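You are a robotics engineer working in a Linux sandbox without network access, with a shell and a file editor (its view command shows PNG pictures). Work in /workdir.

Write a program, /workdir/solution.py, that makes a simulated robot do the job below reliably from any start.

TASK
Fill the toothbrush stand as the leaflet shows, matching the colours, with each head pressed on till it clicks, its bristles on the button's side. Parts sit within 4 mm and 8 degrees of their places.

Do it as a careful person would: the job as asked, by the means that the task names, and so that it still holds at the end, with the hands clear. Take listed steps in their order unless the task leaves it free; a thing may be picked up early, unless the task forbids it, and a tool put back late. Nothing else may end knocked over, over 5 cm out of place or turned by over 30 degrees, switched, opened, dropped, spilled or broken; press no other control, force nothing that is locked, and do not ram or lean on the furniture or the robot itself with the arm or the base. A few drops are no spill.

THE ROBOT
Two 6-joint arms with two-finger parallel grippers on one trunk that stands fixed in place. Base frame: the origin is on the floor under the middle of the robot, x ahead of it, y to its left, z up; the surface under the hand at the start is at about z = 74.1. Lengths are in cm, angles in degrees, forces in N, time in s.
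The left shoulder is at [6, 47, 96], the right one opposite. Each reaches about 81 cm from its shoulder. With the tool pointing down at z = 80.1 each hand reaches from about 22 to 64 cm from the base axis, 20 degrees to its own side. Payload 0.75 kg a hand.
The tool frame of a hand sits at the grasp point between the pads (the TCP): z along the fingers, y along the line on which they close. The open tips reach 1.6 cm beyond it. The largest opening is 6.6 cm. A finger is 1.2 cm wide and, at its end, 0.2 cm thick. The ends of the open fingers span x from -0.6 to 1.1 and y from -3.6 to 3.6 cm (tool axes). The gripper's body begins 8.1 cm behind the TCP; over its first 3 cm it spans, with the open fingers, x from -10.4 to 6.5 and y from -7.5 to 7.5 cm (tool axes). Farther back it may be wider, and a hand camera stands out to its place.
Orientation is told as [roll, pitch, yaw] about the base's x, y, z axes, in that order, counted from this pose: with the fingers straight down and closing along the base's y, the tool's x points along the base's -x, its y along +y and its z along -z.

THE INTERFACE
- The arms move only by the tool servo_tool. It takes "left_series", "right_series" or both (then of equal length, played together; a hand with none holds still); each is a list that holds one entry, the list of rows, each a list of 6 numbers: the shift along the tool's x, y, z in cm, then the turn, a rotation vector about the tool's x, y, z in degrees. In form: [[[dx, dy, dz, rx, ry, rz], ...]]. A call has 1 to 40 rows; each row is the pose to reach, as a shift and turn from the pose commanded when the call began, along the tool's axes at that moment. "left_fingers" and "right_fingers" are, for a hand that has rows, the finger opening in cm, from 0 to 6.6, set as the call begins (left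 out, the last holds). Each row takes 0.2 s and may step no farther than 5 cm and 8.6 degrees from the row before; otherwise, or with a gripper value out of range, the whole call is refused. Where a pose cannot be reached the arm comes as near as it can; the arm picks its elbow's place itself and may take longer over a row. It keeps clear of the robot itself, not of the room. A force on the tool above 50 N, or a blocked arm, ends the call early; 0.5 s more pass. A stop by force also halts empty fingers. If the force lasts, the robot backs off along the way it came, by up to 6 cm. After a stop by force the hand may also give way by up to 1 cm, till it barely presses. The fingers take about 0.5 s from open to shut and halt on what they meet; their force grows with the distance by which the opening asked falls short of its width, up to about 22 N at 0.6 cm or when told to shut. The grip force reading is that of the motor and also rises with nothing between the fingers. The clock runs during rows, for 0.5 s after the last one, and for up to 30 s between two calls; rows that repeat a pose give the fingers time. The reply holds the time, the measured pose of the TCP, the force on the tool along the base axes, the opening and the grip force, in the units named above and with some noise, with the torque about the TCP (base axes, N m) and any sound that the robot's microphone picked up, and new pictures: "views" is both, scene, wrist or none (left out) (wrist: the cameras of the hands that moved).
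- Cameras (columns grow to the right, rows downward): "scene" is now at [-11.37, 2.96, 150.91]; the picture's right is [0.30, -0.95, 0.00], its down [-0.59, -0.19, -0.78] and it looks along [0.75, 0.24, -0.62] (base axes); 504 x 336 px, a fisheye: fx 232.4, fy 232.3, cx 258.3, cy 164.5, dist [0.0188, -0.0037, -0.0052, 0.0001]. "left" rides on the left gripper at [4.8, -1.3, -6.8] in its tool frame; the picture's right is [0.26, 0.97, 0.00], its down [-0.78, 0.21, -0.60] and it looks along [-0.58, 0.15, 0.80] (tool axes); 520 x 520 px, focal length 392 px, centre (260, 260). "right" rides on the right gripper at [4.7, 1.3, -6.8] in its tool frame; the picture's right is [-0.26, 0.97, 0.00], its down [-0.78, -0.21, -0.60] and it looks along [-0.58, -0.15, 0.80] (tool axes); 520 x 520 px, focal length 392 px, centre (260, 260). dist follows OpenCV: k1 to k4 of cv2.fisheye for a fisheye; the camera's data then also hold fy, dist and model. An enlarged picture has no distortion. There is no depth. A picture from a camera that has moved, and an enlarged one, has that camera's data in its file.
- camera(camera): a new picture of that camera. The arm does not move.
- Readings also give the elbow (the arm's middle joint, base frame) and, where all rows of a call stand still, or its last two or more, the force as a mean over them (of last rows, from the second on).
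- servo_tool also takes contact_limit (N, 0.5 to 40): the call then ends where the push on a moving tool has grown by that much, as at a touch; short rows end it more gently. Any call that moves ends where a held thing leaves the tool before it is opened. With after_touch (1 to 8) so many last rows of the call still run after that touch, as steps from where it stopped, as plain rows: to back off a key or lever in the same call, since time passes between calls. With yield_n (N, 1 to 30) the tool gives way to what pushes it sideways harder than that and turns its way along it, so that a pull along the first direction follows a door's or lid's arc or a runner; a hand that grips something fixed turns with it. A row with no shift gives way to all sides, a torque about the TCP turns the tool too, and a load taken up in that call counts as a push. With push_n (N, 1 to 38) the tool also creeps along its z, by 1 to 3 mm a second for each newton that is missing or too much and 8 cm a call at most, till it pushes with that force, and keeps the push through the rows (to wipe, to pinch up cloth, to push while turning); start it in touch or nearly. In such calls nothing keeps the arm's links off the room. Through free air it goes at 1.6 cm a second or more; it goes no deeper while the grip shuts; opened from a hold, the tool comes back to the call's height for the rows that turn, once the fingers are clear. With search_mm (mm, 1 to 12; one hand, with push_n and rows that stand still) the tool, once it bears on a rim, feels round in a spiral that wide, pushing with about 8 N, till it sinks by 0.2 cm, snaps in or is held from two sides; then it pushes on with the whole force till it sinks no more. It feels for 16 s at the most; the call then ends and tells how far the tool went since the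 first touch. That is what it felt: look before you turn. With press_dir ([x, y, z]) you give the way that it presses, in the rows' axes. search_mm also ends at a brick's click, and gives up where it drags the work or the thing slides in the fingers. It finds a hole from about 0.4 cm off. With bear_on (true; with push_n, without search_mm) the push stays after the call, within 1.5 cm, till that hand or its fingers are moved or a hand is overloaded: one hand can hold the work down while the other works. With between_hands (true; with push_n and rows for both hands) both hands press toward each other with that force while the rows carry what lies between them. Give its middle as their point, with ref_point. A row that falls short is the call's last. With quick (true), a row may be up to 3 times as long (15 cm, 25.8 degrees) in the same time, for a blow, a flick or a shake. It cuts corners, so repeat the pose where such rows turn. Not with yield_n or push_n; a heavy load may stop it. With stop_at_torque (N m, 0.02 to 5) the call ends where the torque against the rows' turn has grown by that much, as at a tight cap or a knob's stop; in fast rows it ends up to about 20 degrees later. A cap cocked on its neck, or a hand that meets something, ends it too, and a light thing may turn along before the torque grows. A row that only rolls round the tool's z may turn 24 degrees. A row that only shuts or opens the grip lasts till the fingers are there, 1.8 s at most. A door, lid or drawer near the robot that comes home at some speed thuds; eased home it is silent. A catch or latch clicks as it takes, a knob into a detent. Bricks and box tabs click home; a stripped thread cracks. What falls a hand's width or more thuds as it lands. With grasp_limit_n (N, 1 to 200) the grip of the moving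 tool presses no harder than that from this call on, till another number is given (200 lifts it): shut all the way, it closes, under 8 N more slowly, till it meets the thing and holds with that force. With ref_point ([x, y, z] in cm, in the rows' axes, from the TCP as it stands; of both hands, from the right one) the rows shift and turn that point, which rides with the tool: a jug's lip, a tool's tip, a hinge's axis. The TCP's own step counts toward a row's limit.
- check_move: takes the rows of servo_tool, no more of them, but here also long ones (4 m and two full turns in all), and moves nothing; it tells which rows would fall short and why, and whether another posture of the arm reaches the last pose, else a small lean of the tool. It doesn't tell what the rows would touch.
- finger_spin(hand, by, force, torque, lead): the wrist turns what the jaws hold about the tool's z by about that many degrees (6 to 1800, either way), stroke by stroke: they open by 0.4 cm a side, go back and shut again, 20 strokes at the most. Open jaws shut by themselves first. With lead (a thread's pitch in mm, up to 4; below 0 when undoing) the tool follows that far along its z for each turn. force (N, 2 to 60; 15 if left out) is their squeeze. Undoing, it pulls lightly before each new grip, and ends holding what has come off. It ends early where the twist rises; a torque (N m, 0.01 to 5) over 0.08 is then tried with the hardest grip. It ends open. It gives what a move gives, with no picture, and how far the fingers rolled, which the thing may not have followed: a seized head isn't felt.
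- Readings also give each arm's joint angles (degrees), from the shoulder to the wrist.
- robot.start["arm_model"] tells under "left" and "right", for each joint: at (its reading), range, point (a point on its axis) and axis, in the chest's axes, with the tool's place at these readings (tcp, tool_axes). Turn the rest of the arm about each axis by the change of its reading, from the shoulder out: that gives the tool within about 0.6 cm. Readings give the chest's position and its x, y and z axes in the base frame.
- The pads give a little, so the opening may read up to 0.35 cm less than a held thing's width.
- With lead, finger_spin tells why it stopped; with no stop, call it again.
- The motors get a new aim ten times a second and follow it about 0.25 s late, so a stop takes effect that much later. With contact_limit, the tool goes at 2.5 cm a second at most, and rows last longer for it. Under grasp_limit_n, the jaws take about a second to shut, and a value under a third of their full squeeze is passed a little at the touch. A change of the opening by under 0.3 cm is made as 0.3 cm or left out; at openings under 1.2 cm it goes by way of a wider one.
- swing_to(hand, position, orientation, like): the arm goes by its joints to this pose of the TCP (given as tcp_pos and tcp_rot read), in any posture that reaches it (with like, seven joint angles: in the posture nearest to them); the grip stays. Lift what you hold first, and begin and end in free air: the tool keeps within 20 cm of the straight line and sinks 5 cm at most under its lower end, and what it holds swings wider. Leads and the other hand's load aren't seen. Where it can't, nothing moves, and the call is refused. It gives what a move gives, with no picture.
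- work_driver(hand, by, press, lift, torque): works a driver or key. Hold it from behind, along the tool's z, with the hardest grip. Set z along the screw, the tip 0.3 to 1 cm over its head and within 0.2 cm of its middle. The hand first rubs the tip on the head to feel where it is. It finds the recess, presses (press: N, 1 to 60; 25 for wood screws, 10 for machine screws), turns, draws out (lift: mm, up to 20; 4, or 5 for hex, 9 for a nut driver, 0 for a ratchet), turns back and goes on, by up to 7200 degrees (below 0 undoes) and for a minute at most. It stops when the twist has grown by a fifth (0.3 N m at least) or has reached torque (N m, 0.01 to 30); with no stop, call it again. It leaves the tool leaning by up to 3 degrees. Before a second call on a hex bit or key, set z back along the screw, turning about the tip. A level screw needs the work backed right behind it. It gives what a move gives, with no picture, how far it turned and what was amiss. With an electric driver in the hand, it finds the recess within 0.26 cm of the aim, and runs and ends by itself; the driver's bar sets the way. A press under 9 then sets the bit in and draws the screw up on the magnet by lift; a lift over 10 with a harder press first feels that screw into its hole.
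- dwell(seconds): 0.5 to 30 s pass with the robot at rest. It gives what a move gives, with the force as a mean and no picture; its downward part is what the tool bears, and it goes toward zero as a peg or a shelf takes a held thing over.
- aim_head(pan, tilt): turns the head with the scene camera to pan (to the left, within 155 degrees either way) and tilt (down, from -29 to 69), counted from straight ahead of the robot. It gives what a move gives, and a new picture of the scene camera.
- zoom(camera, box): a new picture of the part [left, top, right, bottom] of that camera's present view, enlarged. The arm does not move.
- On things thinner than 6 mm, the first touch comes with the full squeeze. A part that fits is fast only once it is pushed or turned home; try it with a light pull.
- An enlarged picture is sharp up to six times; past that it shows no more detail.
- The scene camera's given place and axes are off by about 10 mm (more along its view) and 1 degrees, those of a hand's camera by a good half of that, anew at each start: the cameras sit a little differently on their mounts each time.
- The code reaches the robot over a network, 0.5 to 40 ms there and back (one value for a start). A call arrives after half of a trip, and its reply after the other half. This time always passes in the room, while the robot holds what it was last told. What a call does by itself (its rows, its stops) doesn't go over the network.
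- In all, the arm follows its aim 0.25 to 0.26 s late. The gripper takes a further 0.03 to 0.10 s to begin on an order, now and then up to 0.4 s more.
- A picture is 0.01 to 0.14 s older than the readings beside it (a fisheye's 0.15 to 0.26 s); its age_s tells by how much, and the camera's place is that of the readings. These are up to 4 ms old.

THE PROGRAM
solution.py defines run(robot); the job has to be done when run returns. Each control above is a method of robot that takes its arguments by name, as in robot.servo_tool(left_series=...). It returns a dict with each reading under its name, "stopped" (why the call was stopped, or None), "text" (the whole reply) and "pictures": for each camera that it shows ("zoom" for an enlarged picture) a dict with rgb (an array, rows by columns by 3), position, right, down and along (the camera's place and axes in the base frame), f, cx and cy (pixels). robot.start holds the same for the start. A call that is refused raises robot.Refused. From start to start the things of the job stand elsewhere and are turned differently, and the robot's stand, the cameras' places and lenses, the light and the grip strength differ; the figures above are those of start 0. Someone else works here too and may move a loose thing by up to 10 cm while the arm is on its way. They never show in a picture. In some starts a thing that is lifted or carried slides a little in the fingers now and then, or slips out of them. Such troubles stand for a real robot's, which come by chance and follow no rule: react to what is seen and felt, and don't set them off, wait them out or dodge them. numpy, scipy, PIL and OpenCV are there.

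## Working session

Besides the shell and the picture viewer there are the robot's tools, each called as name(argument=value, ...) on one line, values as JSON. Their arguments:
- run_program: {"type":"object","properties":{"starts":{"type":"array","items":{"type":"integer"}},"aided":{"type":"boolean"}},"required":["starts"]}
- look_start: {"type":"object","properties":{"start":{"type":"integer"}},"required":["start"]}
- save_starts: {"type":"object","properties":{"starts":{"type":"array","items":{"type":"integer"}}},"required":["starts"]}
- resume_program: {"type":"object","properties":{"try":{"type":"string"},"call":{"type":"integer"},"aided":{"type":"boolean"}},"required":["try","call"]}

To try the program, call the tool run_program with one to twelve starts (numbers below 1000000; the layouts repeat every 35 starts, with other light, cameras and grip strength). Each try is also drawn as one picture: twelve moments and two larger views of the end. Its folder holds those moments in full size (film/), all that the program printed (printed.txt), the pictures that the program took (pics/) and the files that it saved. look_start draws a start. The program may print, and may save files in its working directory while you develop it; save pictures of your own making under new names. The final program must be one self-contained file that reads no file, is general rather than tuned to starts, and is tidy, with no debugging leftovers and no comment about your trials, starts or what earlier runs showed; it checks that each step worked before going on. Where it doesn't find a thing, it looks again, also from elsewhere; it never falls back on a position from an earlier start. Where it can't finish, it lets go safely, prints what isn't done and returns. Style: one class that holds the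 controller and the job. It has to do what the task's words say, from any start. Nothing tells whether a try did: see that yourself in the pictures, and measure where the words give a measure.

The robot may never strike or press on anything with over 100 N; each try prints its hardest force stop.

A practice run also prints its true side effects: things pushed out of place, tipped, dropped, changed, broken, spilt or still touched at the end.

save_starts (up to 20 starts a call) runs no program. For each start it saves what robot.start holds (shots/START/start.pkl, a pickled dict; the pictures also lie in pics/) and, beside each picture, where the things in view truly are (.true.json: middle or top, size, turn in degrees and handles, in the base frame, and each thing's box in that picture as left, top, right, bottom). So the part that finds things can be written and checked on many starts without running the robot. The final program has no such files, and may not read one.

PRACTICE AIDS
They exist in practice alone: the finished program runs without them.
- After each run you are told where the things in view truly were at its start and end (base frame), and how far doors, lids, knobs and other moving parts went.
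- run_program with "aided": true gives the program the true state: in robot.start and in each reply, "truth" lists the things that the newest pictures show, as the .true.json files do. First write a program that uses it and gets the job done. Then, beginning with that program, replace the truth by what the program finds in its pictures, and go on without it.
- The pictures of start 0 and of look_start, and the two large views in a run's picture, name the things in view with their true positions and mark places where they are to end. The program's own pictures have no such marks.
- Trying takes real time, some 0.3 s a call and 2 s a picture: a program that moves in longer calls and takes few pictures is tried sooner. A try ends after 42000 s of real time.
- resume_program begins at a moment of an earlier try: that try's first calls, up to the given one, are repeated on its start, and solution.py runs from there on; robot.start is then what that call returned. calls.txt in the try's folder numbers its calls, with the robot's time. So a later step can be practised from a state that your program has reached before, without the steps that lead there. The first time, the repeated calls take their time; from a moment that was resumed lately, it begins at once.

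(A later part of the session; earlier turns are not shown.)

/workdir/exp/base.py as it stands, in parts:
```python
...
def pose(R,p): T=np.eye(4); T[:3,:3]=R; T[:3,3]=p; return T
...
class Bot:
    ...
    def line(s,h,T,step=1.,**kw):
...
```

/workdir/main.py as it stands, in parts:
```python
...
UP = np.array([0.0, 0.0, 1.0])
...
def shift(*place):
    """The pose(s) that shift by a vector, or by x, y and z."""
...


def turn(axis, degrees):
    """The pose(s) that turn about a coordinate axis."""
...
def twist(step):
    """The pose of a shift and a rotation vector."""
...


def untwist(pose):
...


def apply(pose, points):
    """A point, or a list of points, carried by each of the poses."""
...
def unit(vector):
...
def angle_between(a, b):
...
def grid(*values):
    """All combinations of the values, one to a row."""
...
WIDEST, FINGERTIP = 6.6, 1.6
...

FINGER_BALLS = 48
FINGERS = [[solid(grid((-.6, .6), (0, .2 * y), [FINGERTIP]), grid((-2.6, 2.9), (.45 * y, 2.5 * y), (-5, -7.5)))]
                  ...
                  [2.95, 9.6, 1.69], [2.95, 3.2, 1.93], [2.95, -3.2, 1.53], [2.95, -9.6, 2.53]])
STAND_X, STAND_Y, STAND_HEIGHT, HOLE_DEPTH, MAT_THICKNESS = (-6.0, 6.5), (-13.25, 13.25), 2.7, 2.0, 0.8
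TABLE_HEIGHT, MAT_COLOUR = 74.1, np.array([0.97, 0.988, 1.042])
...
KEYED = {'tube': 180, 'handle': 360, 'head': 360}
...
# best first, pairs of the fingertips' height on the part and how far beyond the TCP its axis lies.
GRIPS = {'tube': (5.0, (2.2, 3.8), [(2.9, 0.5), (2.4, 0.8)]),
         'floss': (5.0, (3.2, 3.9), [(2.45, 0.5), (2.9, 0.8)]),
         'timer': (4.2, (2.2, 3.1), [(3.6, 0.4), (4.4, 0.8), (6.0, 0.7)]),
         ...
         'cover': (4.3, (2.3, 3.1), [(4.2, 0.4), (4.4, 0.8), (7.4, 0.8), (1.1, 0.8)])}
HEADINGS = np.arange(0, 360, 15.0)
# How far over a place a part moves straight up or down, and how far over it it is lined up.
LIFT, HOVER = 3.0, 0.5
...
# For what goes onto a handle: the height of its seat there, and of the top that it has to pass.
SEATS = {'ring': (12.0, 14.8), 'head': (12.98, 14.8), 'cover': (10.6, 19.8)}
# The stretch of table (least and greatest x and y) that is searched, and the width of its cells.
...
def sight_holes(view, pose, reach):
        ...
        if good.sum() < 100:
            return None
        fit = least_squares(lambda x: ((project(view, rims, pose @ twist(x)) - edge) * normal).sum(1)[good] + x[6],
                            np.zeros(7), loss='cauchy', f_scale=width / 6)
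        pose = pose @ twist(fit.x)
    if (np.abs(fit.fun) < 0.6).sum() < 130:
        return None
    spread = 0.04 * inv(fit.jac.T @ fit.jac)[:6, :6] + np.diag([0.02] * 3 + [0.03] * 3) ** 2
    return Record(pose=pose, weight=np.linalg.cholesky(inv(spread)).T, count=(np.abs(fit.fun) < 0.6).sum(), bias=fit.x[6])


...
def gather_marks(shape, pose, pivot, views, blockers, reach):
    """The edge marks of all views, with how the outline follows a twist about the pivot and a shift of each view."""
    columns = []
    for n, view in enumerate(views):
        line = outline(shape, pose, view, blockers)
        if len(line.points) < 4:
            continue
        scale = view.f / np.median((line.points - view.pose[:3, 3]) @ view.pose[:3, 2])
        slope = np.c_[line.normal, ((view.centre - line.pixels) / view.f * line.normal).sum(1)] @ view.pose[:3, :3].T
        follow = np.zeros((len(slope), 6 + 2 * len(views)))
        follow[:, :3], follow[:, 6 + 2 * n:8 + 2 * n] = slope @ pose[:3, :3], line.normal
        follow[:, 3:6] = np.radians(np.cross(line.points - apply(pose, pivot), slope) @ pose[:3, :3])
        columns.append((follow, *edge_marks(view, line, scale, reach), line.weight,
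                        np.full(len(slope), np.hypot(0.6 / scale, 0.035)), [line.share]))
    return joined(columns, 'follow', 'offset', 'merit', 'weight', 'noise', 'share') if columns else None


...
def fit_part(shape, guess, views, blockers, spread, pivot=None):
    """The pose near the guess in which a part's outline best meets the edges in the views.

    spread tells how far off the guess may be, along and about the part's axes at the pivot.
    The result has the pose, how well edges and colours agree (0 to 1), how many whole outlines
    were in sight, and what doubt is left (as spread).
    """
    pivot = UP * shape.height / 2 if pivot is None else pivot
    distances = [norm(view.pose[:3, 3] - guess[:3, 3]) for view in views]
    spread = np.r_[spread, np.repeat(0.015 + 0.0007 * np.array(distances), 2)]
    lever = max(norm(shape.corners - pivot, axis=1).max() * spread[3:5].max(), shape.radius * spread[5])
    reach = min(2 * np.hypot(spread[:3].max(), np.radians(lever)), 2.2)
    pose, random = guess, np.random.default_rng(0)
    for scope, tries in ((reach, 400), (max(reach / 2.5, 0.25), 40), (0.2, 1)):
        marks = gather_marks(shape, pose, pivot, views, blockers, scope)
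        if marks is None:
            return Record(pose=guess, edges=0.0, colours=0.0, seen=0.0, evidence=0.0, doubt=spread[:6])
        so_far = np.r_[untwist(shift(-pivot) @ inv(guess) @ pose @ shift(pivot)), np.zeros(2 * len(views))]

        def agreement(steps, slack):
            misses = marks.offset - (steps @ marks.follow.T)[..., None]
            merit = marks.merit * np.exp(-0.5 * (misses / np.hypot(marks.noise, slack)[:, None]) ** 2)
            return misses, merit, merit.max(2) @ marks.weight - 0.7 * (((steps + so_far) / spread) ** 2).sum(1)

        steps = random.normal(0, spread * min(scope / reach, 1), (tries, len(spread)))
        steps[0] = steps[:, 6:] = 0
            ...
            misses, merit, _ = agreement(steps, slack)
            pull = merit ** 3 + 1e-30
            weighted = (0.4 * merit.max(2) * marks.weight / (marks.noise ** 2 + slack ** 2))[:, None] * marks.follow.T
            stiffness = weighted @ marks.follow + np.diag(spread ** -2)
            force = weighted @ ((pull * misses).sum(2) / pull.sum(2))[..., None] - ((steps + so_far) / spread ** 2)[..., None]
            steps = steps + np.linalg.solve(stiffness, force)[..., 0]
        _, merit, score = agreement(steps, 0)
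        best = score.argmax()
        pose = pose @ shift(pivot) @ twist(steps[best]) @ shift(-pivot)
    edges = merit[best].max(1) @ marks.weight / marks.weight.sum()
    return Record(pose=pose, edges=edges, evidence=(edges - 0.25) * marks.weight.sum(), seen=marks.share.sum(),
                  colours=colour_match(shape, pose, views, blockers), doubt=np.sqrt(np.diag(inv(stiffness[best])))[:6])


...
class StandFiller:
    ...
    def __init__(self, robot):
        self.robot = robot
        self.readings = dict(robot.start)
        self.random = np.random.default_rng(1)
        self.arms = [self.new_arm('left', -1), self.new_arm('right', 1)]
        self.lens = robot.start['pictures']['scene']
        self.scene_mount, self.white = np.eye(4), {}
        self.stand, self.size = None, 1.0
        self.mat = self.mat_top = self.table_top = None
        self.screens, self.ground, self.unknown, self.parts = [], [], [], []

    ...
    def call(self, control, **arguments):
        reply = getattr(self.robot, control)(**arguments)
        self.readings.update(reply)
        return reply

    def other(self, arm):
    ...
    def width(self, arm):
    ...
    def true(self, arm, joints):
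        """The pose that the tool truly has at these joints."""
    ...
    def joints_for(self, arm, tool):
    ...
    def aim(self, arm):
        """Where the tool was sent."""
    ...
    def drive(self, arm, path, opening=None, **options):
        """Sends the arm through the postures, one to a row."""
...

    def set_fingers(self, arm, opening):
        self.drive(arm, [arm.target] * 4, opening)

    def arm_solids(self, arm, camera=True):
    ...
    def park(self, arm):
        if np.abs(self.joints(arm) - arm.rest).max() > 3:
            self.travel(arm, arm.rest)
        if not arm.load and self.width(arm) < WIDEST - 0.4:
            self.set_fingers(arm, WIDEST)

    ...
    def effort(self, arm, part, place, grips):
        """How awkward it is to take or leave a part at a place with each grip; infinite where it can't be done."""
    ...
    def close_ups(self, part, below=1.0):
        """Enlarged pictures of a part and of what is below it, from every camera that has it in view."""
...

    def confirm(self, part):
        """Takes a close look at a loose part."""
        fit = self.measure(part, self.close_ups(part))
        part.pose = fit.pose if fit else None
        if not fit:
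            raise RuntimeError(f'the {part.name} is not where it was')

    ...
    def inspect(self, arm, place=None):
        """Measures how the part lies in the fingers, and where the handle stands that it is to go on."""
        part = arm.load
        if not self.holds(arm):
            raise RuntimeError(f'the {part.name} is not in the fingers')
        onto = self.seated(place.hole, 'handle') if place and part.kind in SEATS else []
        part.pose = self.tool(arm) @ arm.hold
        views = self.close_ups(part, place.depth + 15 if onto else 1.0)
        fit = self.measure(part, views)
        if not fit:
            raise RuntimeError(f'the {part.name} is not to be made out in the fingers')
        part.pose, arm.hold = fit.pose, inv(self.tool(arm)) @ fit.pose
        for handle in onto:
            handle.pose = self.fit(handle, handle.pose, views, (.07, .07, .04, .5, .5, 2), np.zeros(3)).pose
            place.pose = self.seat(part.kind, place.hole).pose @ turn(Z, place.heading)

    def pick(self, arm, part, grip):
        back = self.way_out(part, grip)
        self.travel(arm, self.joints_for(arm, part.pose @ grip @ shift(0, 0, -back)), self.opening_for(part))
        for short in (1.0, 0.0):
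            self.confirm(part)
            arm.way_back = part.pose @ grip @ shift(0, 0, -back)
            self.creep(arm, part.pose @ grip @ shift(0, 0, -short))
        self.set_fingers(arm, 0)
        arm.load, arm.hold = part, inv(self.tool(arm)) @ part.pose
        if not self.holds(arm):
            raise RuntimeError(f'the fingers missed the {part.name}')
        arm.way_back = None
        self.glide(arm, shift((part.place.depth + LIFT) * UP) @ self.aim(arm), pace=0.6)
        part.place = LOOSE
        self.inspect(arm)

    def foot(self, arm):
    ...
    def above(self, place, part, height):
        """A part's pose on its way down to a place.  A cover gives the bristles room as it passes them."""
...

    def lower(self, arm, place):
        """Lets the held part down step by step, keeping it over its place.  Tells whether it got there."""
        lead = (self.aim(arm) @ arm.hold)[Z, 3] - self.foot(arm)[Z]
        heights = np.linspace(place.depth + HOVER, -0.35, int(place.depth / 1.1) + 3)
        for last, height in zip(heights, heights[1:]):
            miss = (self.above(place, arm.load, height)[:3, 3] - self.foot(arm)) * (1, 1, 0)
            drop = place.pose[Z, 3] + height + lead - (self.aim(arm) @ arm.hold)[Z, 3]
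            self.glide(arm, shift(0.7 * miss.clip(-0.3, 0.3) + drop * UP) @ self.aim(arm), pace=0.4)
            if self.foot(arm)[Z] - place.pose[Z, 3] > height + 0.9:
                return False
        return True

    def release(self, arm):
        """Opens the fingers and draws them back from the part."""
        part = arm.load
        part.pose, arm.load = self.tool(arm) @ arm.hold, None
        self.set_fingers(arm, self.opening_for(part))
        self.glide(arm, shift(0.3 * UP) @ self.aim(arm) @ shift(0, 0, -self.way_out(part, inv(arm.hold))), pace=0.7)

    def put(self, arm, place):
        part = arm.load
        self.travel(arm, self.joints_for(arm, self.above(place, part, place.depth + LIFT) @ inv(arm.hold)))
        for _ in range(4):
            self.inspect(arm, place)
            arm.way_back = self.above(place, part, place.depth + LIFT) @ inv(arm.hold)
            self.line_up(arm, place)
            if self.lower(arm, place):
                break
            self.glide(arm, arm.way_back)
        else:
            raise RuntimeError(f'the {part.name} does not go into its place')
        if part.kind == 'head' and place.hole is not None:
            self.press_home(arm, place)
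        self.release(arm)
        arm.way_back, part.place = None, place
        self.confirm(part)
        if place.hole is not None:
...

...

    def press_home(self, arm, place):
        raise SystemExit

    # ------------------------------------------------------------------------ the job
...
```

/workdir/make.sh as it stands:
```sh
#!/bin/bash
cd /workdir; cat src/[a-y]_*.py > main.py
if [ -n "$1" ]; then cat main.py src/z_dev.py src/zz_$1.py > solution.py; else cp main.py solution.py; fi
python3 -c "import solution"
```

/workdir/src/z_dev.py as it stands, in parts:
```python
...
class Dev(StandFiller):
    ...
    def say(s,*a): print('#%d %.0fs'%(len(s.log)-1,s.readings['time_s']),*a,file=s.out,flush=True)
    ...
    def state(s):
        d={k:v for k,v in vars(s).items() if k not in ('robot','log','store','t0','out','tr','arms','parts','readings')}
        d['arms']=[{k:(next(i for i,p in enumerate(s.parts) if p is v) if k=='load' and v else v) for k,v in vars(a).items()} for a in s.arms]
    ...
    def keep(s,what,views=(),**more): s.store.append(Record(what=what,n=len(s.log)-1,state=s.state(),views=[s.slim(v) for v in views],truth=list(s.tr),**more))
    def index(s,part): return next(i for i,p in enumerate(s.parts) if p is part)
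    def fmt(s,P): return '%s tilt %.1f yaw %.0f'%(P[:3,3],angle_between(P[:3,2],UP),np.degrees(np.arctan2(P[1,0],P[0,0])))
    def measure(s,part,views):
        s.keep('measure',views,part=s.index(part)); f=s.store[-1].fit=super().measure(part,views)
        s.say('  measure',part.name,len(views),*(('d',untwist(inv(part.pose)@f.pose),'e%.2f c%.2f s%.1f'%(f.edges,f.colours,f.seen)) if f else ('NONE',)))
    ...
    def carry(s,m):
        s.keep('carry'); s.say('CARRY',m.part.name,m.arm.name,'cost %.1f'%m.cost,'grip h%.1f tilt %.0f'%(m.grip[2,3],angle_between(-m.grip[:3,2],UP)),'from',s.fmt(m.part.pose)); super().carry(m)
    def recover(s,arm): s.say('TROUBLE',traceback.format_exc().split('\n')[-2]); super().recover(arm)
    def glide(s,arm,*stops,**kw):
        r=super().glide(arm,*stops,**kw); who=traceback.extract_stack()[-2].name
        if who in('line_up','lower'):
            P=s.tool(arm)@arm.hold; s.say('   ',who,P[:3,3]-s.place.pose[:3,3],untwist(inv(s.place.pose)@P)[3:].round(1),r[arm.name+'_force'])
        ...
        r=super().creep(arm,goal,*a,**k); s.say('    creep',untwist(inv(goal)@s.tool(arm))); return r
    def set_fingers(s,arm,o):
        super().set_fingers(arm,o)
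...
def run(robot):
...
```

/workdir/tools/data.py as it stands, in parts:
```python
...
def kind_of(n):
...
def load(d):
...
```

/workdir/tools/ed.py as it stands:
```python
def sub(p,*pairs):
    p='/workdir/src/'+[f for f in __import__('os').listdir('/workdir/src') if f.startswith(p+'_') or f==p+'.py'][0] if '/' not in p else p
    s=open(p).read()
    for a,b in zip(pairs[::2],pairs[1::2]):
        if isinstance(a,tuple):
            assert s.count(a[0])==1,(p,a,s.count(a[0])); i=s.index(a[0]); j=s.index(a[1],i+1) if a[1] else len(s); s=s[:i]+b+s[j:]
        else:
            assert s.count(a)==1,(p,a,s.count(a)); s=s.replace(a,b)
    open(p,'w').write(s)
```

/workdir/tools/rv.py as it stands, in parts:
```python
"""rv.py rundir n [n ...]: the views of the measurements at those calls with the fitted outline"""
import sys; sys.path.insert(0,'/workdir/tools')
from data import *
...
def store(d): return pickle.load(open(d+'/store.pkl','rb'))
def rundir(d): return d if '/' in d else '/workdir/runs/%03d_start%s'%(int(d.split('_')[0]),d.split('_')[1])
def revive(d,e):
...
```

View /tmp/a.png

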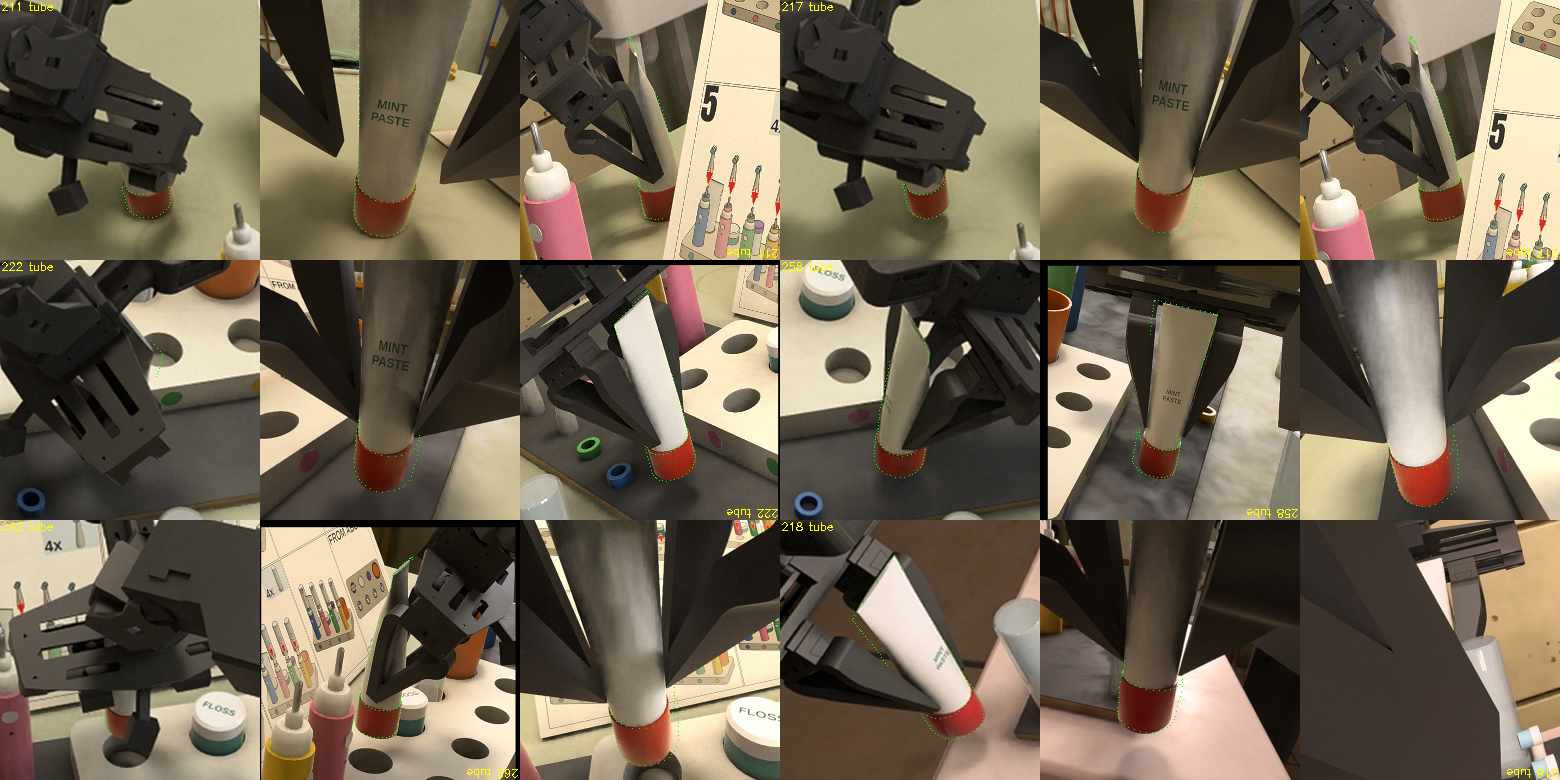

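```bash
cd /workdir && export OMP_NUM_THREADS=1 OPENBLAS_NUM_THREADS=1; cat > tools/moves.py <<'E'
"""moves.py run...: true movements of things other than the one being carried"""
import sys; sys.path.insert(0,'/workdir/tools')
from rv import *
def moves(d,dp=.25,dy=2):
    L=pickle.load(open(d+'/log.pkl','rb')); C={int(l.split()[0][1:]):' '.join(l.split('cost')[0].split()[3:-1]) for l in open(d+'/dev.txt') if l[0]=='#' and ' CARRY ' in l}
    K={}; cur=prev=''; out=[]
    for n,l in enumerate(L):
        for t in l[2].get('truth') or []:
            k,tint=kind_of(t['name']); name=(tint+' ' if tint else '')+(k or t['name']); c=np.array(t.get('centre',t.get('top',(0,0,0)))); E=K.setdefault(name,[]); new=[c,t.get('yaw',0),t.get('tilt',0),cur]
            e=min(E,key=lambda e:norm(e[0]-c)) if E else None
            if e is None or (k in('head','cover',None) and norm(e[0]-c)>1.5):
                if n>90 and name!=cur and name!=prev: out.append('#%d [%s] NEW %s %s t%s'%(n,cur,name,c,new[2]))
                E.append(new); continue
            y=(new[1]-e[1]+180)%360-180
            if name in(cur,e[3]): e[:]=new
            elif norm(e[0]-c)>dp or (abs(y)>=dy and k in(*KEYED,None)) or abs(new[2]-e[2])>2: out.append('#%d [%s] %s %s yaw%+d tilt %s'%(n,cur,name,(c-e[0]).round(1),y,new[2])); e[:]=new
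        if n in C: prev,cur=cur,C[n]
    return out,K
if __name__=='__main__':
    for a in sys.argv[1:]: o,K=moves(rundir(a)); print(a,*o,sep='\n  ')
    print(list(K))
E
python3 tools/moves.py 15_0 15_3
python3 - <<'E'
import sys; sys.path.insert(0,'/workdir/tools')
from ed import sub
sub('c','''    spread tells how far off the guess may be, along and about the part's axes at the pivot.
''','''    spread tells how far off the guess may be, along and about the axes of the pivot, a pose on the part.
''','''    pivot = UP * shape.height / 2 if pivot is None else pivot
''','''    pivot = shift(UP * shape.height / 2) if pivot is None else pivot
''',"norm(shape.corners - pivot, axis=1)","norm(shape.corners - pivot[:3, 3], axis=1)",
"untwist(shift(-pivot) @ inv(guess) @ pose @ shift(pivot))","untwist(inv(guess @ pivot) @ pose @ pivot)",
"pose @ shift(pivot) @ twist(steps[best]) @ shift(-pivot)","pose @ pivot @ twist(steps[best]) @ inv(pivot)",
'''    columns = []
''','''    columns, pivot = [], pose @ pivot
''',"slope @ pose[:3, :3], line","slope @ pivot[:3, :3], line","line.points - apply(pose, pivot), slope) @ pose[:3, :3]","line.points - pivot[:3, 3], slope) @ pivot[:3, :3]",
", count=(np.abs(fit.fun) < 0.6).sum(), bias=fit.x[6])",")")
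sub('b',"2.7, 2.0, 0.8","2.7, 2.18, 0.8","[(2.45, 0.5), (2.9, 0.8)]","[(2.6, 0.5), (2.9, 0.8)]","[(2.9, 0.5), (2.4, 0.8)]","[(2.9, 0.5), (2.6, 0.8)]",
"HEADINGS = np","# The squeeze, in N, for kinds that give in a full grip.\nSQUEEZE = {'tube': 9}\nHEADINGS = np","'ring': (12.0, 14.8)","'ring': (11.95, 14.8)")
sub('d','''    def set_fingers(self, arm, opening):
        self.drive(arm, [arm.target] * 4, opening)
''','''    def open_fingers(self, arm, opening):
        self.drive(arm, [arm.target] * 4, opening)

    def shut_fingers(self, arm, squeeze):
        self.drive(arm, [arm.target] * 8, 0, grasp_limit_n=squeeze)
''',"self.set_fingers(arm, WIDEST)","self.open_fingers(arm, WIDEST)",
'''        self.readings.update(reply)
''','''        self.readings.update(reply)
        self.clicked |= any(line.startswith('heard') and ('snap' in line or 'click' in line) for line in reply['text'].splitlines())
''',"        self.readings = dict(robot.start)\n","        self.readings, self.clicked = dict(robot.start), False\n")
sub('h',("    def measure(","    def confirm"),'''    def measure(self, part, views, freedom=1.0, pivot=None):
        """The best fit of a part near where it is taken to be, or None if the views don't show it there."""
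        near, wide = freedom * np.array([[0.2, 0.2, 0.2, 2.5, 2.5, 5], [0.6, 0.6, 0.6, 10, 10, 10]])
        best = self.fit(part, part.pose, views, near, pivot)
        for _ in range(3):
            fit = self.fit(part, self.fit(part, best.pose, views, wide, pivot).pose, views, near, pivot)
            if fit.quality < best.quality + 0.03:
                break
            best = fit
        return best if best.quality > 0.15 else None

''','''        part.pose = self.tool(arm) @ arm.hold
        views = self.close_ups(part, place.depth + 15 if onto else 1.0)
        fit = self.measure(part, views)
''','''        hold, pivot = between_pads(arm.hold)
        part.pose = self.tool(arm) @ hold
        views = self.close_ups(part, place.depth + 15 if onto else 1.0)
        fit = self.measure(part, views, np.array([1, 0.08, 1, 0.15, 1, 1]), pivot)
''',"(.07, .07, .04, .5, .5, 2), np.zeros(3))","(0.07, 0.07, 0.04, 0.3, 0.3, 2), np.eye(4))",
"self.set_fingers(arm, 0)","self.shut_fingers(arm, SQUEEZE.get(part.kind, 200))","self.set_fingers(arm, self.op","self.open_fingers(arm, self.op",
("    def lower(","    def release"),'''    def lower(self, arm, place):
        """Lets the held part down step by step, keeping it over its place.  Tells whether it got there."""
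        part, self.clicked = arm.load, False
        pressed = part.kind == 'head' and place.hole is not None
        level = place.pose[Z, 3] + self.aim(arm)[Z, 3] - self.foot(arm)[Z]
        for height in np.linspace(place.depth + HOVER, 0.2 if pressed else -0.15, int(place.depth / 1.1) + 3)[1:]:
            miss = (self.above(place, part, height)[:3, 3] - self.foot(arm)).clip(-0.3, 0.3)
            self.glide(arm, shift(*0.7 * miss[:2], level + height - self.aim(arm)[Z, 3]) @ self.aim(arm), pace=0.4)
            if self.foot(arm)[Z] - place.pose[Z, 3] > height + 0.9:
                return False
        return self.press_home(arm, place, level) if pressed else True

    def press_home(self, arm, place, level):
        """Presses a head straight down till it clicks, then eases off to the level at which the hand rests."""
        eased_off, straight = shift((level - 0.2 - self.aim(arm)[Z, 3]) * UP) @ self.aim(arm), place.pose @ inv(arm.hold)
        for _ in range(20):
            if self.clicked or self.readings[f'{arm.name}_force'][Z] > 42:
                break
            tool = self.tool(arm)
            bent = self.joints_for(arm, shift((tool[Z, 3] - straight[Z, 3]) * UP) @ straight) - self.joints_for(arm, tool)
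            self.glide(arm, shift(-0.4 * UP) @ self.true(arm, arm.target + 0.7 * bent))
        self.glide(arm, eased_off, pace=0.5)
        return self.clicked

''','''        if part.kind == 'head' and place.hole is not None:
            self.press_home(arm, place)
''','',('''
    def press_home(self, arm, place):
        raise''',None),'')
sub('i',"self.set_fingers","self.open_fingers")
sub('a','''FINGER_BALLS = 48''','''def between_pads(hold):
    """A part's pose against the tool once the pads have centred it, and the pivot on it where they touch."""
    axis = unit(hold[:3, 2] * (1, 0, 1))
    height = (0.5 * FINGERTIP * UP - hold[:3, 3]) @ hold[:3, 2]
    touch = shift(apply(hold, height * UP) * (1, 0, 1))
    squared = twist(np.r_[0, 0, 0, np.degrees(np.cross(hold[:3, 2], axis))]) @ shift(-hold[:3, 3]) @ hold
    hold = touch @ squared @ shift(-height * UP)
    return hold, inv(hold) @ touch @ turn(Y, np.degrees(np.arctan2(axis[X], axis[Z])))


FINGER_BALLS = 48''')
sub('z',("    def set_fingers","    def put"),'''    def shut_fingers(s,arm,f):
        if s.cur.kind=='ring': f=int(s.random.choice([6,12,200]))
        super().shut_fingers(arm,f); s.say('  width %.2f'%(s.width(arm)/s.size),f,s.readings[arm.name+'_gripper_force'])
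''',"def measure(s,part,views):","def measure(s,part,views,*a):","super().measure(part,views)","super().measure(part,views,*a)","part=s.index(part))","part=s.index(part),args=a)",
"s.keep('carry');","s.keep('carry'); s.cur=m.part;","'tr','arms'","'tr','cur','arms'","('line_up','lower')","('line_up','lower','press_home')")
E
./make.sh full; python3 - <<'E'
import sys; sys.path.insert(0,'/workdir/tools')
from rv import *
d=rundir('15_3')
for e in store(d):
    if e.what=='measure' and e.n in (217,258,301,558,692):
        s,V=revive(d,e); a=next(a for a in s.arms if a.load); h,pv=between_pads(a.hold); a.load.pose=s.tool(a)@h
        f=s.measure(a.load,V,np.array([1, 0.08, 1, 0.15, 1, 1]),pv); print(e.n,untwist(inv(a.hold)@h),untwist(inv(e.fit.pose)@f.pose),f.quality,e.fit.quality)
E
```

```text
15_0
15_3
['blue handle', 'blue ring', 'cover', 'pink handle', 'pink ring', 'green handle', 'green ring', 'yellow handle', 'yellow ring', 'tube', 'floss', 'timer', 'mug', 'head']
217 [-0.   -0.05 -0.    0.19 -0.    0.  ] [-0.06 -0.04 -0.03  0.8  -0.01 -0.86] 0.3961548617541805 0.3990057802837652
258 [-0.   -0.05  0.   -0.23  0.   -0.  ] [ 0.02  0.02 -0.01 -0.01 -0.1  -0.57] 0.42469074344067037 0.41931373066613387
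301 [ 0.05  0.05 -0.   -0.01  0.01  0.  ] [ 0.02 -0.03 -0.01 -0.2  -0.08  0.26] 0.5714221040984507 0.5627444734682824
558 [ 0.4  -0.41 -0.    0.18  0.17 -0.  ] [-0.02  0.    0.01  0.07 -0.21 -0.01] 0.7009793842400986 0.7243710251694326
692 [-0.    0.01 -0.   -0.04 -0.   -0.  ] [-0.   -0.02  0.   -0.04  0.05 -0.29] 0.4976776167384547 0.515599977885556
```

```bash
cd /workdir && export OMP_NUM_THREADS=1 OPENBLAS_NUM_THREADS=1; python3 - <<'E'
import sys; sys.path.insert(0,'/workdir/tools')
from rv import *
for d in map(rundir,('15_0','15_3')):
  L=pickle.load(open(d+'/log.pkl','rb'))
  for e in store(d):
    if e.what=='put':
        s,V=revive(d,e); a=next(a for a in s.arms if a.load)
        if a.load.kind!='ring': continue
        n=max(i for i in range(e.n) if L[i][1].get(a.name+'_fingers')==0); o=[]
        for i in (n-1,n):
            s.readings.update(L[i][2]); T=s.tool(a); o+=[T,apply(T,grid([.6],(-s.width(a)/2,s.width(a)/2),[1.6]))[:,2]-s.mat_top,L[i][2][a.name+'_force']]
        print(n,'tilt %.0f'%angle_between(-T[:3,2],UP),o[1],o[2],o[4],o[5],untwist(inv(o[0])@o[3]))
E
```

```text
432 tilt 22 [0.17 0.21] [-3.2, -5.1, 2.9] [0.17 0.19] [-2.7, -4.7, 2.1] [-0.01 -0.03  0.02  0.    0.   -0.  ]
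477 tilt 29 [0.21 0.26] [-2.6, -5.6, 1.5] [0.21 0.24] [-1.5, -5.8, 2.4] [-0.07 -0.01  0.05  0.11 -0.   -0.  ]
521 tilt 45 [0.25 0.24] [-1.8, -3.7, 7.1] [0.24 0.23] [-1.2, -2.1, 4.9] [-0.02 -0.06  0.04  0.24 -0.2   0.14]
566 tilt 28 [-0.51  0.74] [-1.3, 3.8, 0.8] [-0.24  0.46] [-0.8, 3.1, -0.3] [ 0.01  0.01  0.   -0.   -0.    0.  ]
511 tilt 30 [0.25 0.22] [-4.7, 4.9, 3.1] [0.25 0.24] [-3.8, 3.0, 3.2] [-0.08  0.14  0.03 -0.11 -0.1   0.36]
554 tilt 23 [0.16 0.18] [-6.7, -9.0, 5.5] [0.16 0.18] [-1.6, -3.5, 3.0] [-0.21 -0.53  0.09 -0.1  -0.21  0.45]
599 tilt 23 [0.23 0.17] [-3.2, 5.0, 4.4] [0.24 0.2 ] [-1.9, 3.8, 3.2] [-0.14  0.21  0.03  0.16 -0.21 -0.09]
642 tilt 15 [0.09 0.09] [-1.8, -1.2, 2.5] [0.09 0.09] [-3.0, -2.4, 4.0] [-0.01  0.05  0.   -0.15 -0.   -0.19]
```

```bash
cd /workdir && export OMP_NUM_THREADS=1 OPENBLAS_NUM_THREADS=1; python3 - <<'E'
import sys; sys.path.insert(0,'/workdir/tools')
from ed import sub
sub('a',("        half_width, radius = np.interp","    rail = grid"),'''        back, front = (np.interp(z, (-5, FINGERTIP), edge) for edge in zip((-2.6, 2.9), TIP_SPAN))
        radius = np.interp(z, (-5, -2, 0, FINGERTIP), (1.3, 0.75, 0.35, 0.1))
        balls += list(grid(np.linspace(back + radius, front - radius, 3), np.array([-1, 1]) * (opening / 2 + radius), [z], [radius]))
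''',"WIDEST, FINGERTIP = 6.6, 1.6","WIDEST, FINGERTIP, TIP_SPAN = 6.6, 1.6, (-0.6, 1.1)","for z in (1.45,","for z in (1.48,")
sub('b',("# How each kind is gripped","# The squeeze"),'''# How each kind is gripped: the opening to come with, the least and greatest width between the pads and, best
# first, the styles of grip: the fingertips' height on the part and the place (x, z) on the pads that meets its axis.
GRIPS = {'tube': (5.0, (2.2, 3.8), [(2.8, 0.1, 0.5), (2.5, 0.4, 0.9)]),
         'floss': (5.0, (3.2, 3.9), [(2.5, 0.4, 0.8), (2.9, 0.4, 0.9)]),
         'timer': (4.2, (2.2, 3.1), [(3.4, 0.1, 0.4), (4.2, 0.4, 0.9), (5.9, 0.2, 0.7)]),
         'mug': (7.2, (4.4, 5.7), [(4.2, 0.1, 0.3), (5.5, 0.2, 0.7)]),
         'handle': (4.2, (2.4, 3.1), [(5.2, 0.1, 0.4), (8.0, 0.1, 0.4), (5.2, 0.4, 0.9)]),
         'ring': (2.9, (1.3, 2.0), [(0.13, 0.5, 1.5)]),
         'head': (2.8, (0.7, 1.7), [(1.1, 0.1, 0.6), (2.1, 0.2, 0.8), (2.0, 0.5, 1.4)]),
         'cover': (4.3, (2.3, 3.1), [(4.0, 0.1, 0.4), (4.3, 0.4, 0.9), (7.4, 0.3, 0.8), (1.1, 0.3, 0.9)])}
''')
sub('g',("        tips, depth, slant","        body = hand"),'''        tips, pad_x, pad_z = np.moveaxis(styles[rank], -1, 0)
        poses = turn(Z, heading) @ turn(Y, 180 - tilt) @ shift(-pad_x, 0, -pad_z)
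        poses = shift(0, 0, self.size * tips - apply(poses, grid(TIP_SPAN, [0], [FINGERTIP]))[..., Z].min(-1)) @ poses
''','''        here = Record(pose=part.pose, depth=part.place.depth, hole=part.place.hole)
        return np.array([drawback + self.effort(arm, part, here, grips) for arm in self.arms])
''','''        return np.array([drawback + self.effort(arm, part, self.place_of(part), grips) for arm in self.arms])
''','''    def pick_costs(''','''    def place_of(self, part):
        return Record(pose=part.pose, depth=part.place.depth, hole=part.place.hole)

    def pick_costs(''',"def effort(self, arm, part, place, grips):","def effort(self, arm, part, place, grips, least_room=0.25):","np.where(room > 0.25, cramp","np.where(room > least_room, cramp")
sub('h',"np.array([1, 0.08, 1, 0.15, 1, 1])","np.array([1, 0.02, 1, 0.2, 1, 1])",'''            self.confirm(part)
            arm.way_back''','''            self.confirm(part)
            if not np.isfinite(self.effort(arm, part, self.place_of(part), grip, least_room=-0.7)):
                raise RuntimeError(f'the {part.name} needs another grip')
            arm.way_back''')
sub('z',"s.random.choice([6,12,200])","np.random.default_rng(len(s.log)).choice([6,12,200])","s.say('    creep',untwist(inv(goal)@s.tool(arm)))","s.say('    creep',untwist(inv(goal)@s.tool(arm)),r[arm.name+'_force'])")
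E
./make.sh full; rm -rf runs/00* runs/01[0-4]*
```

```text
(no output)
```

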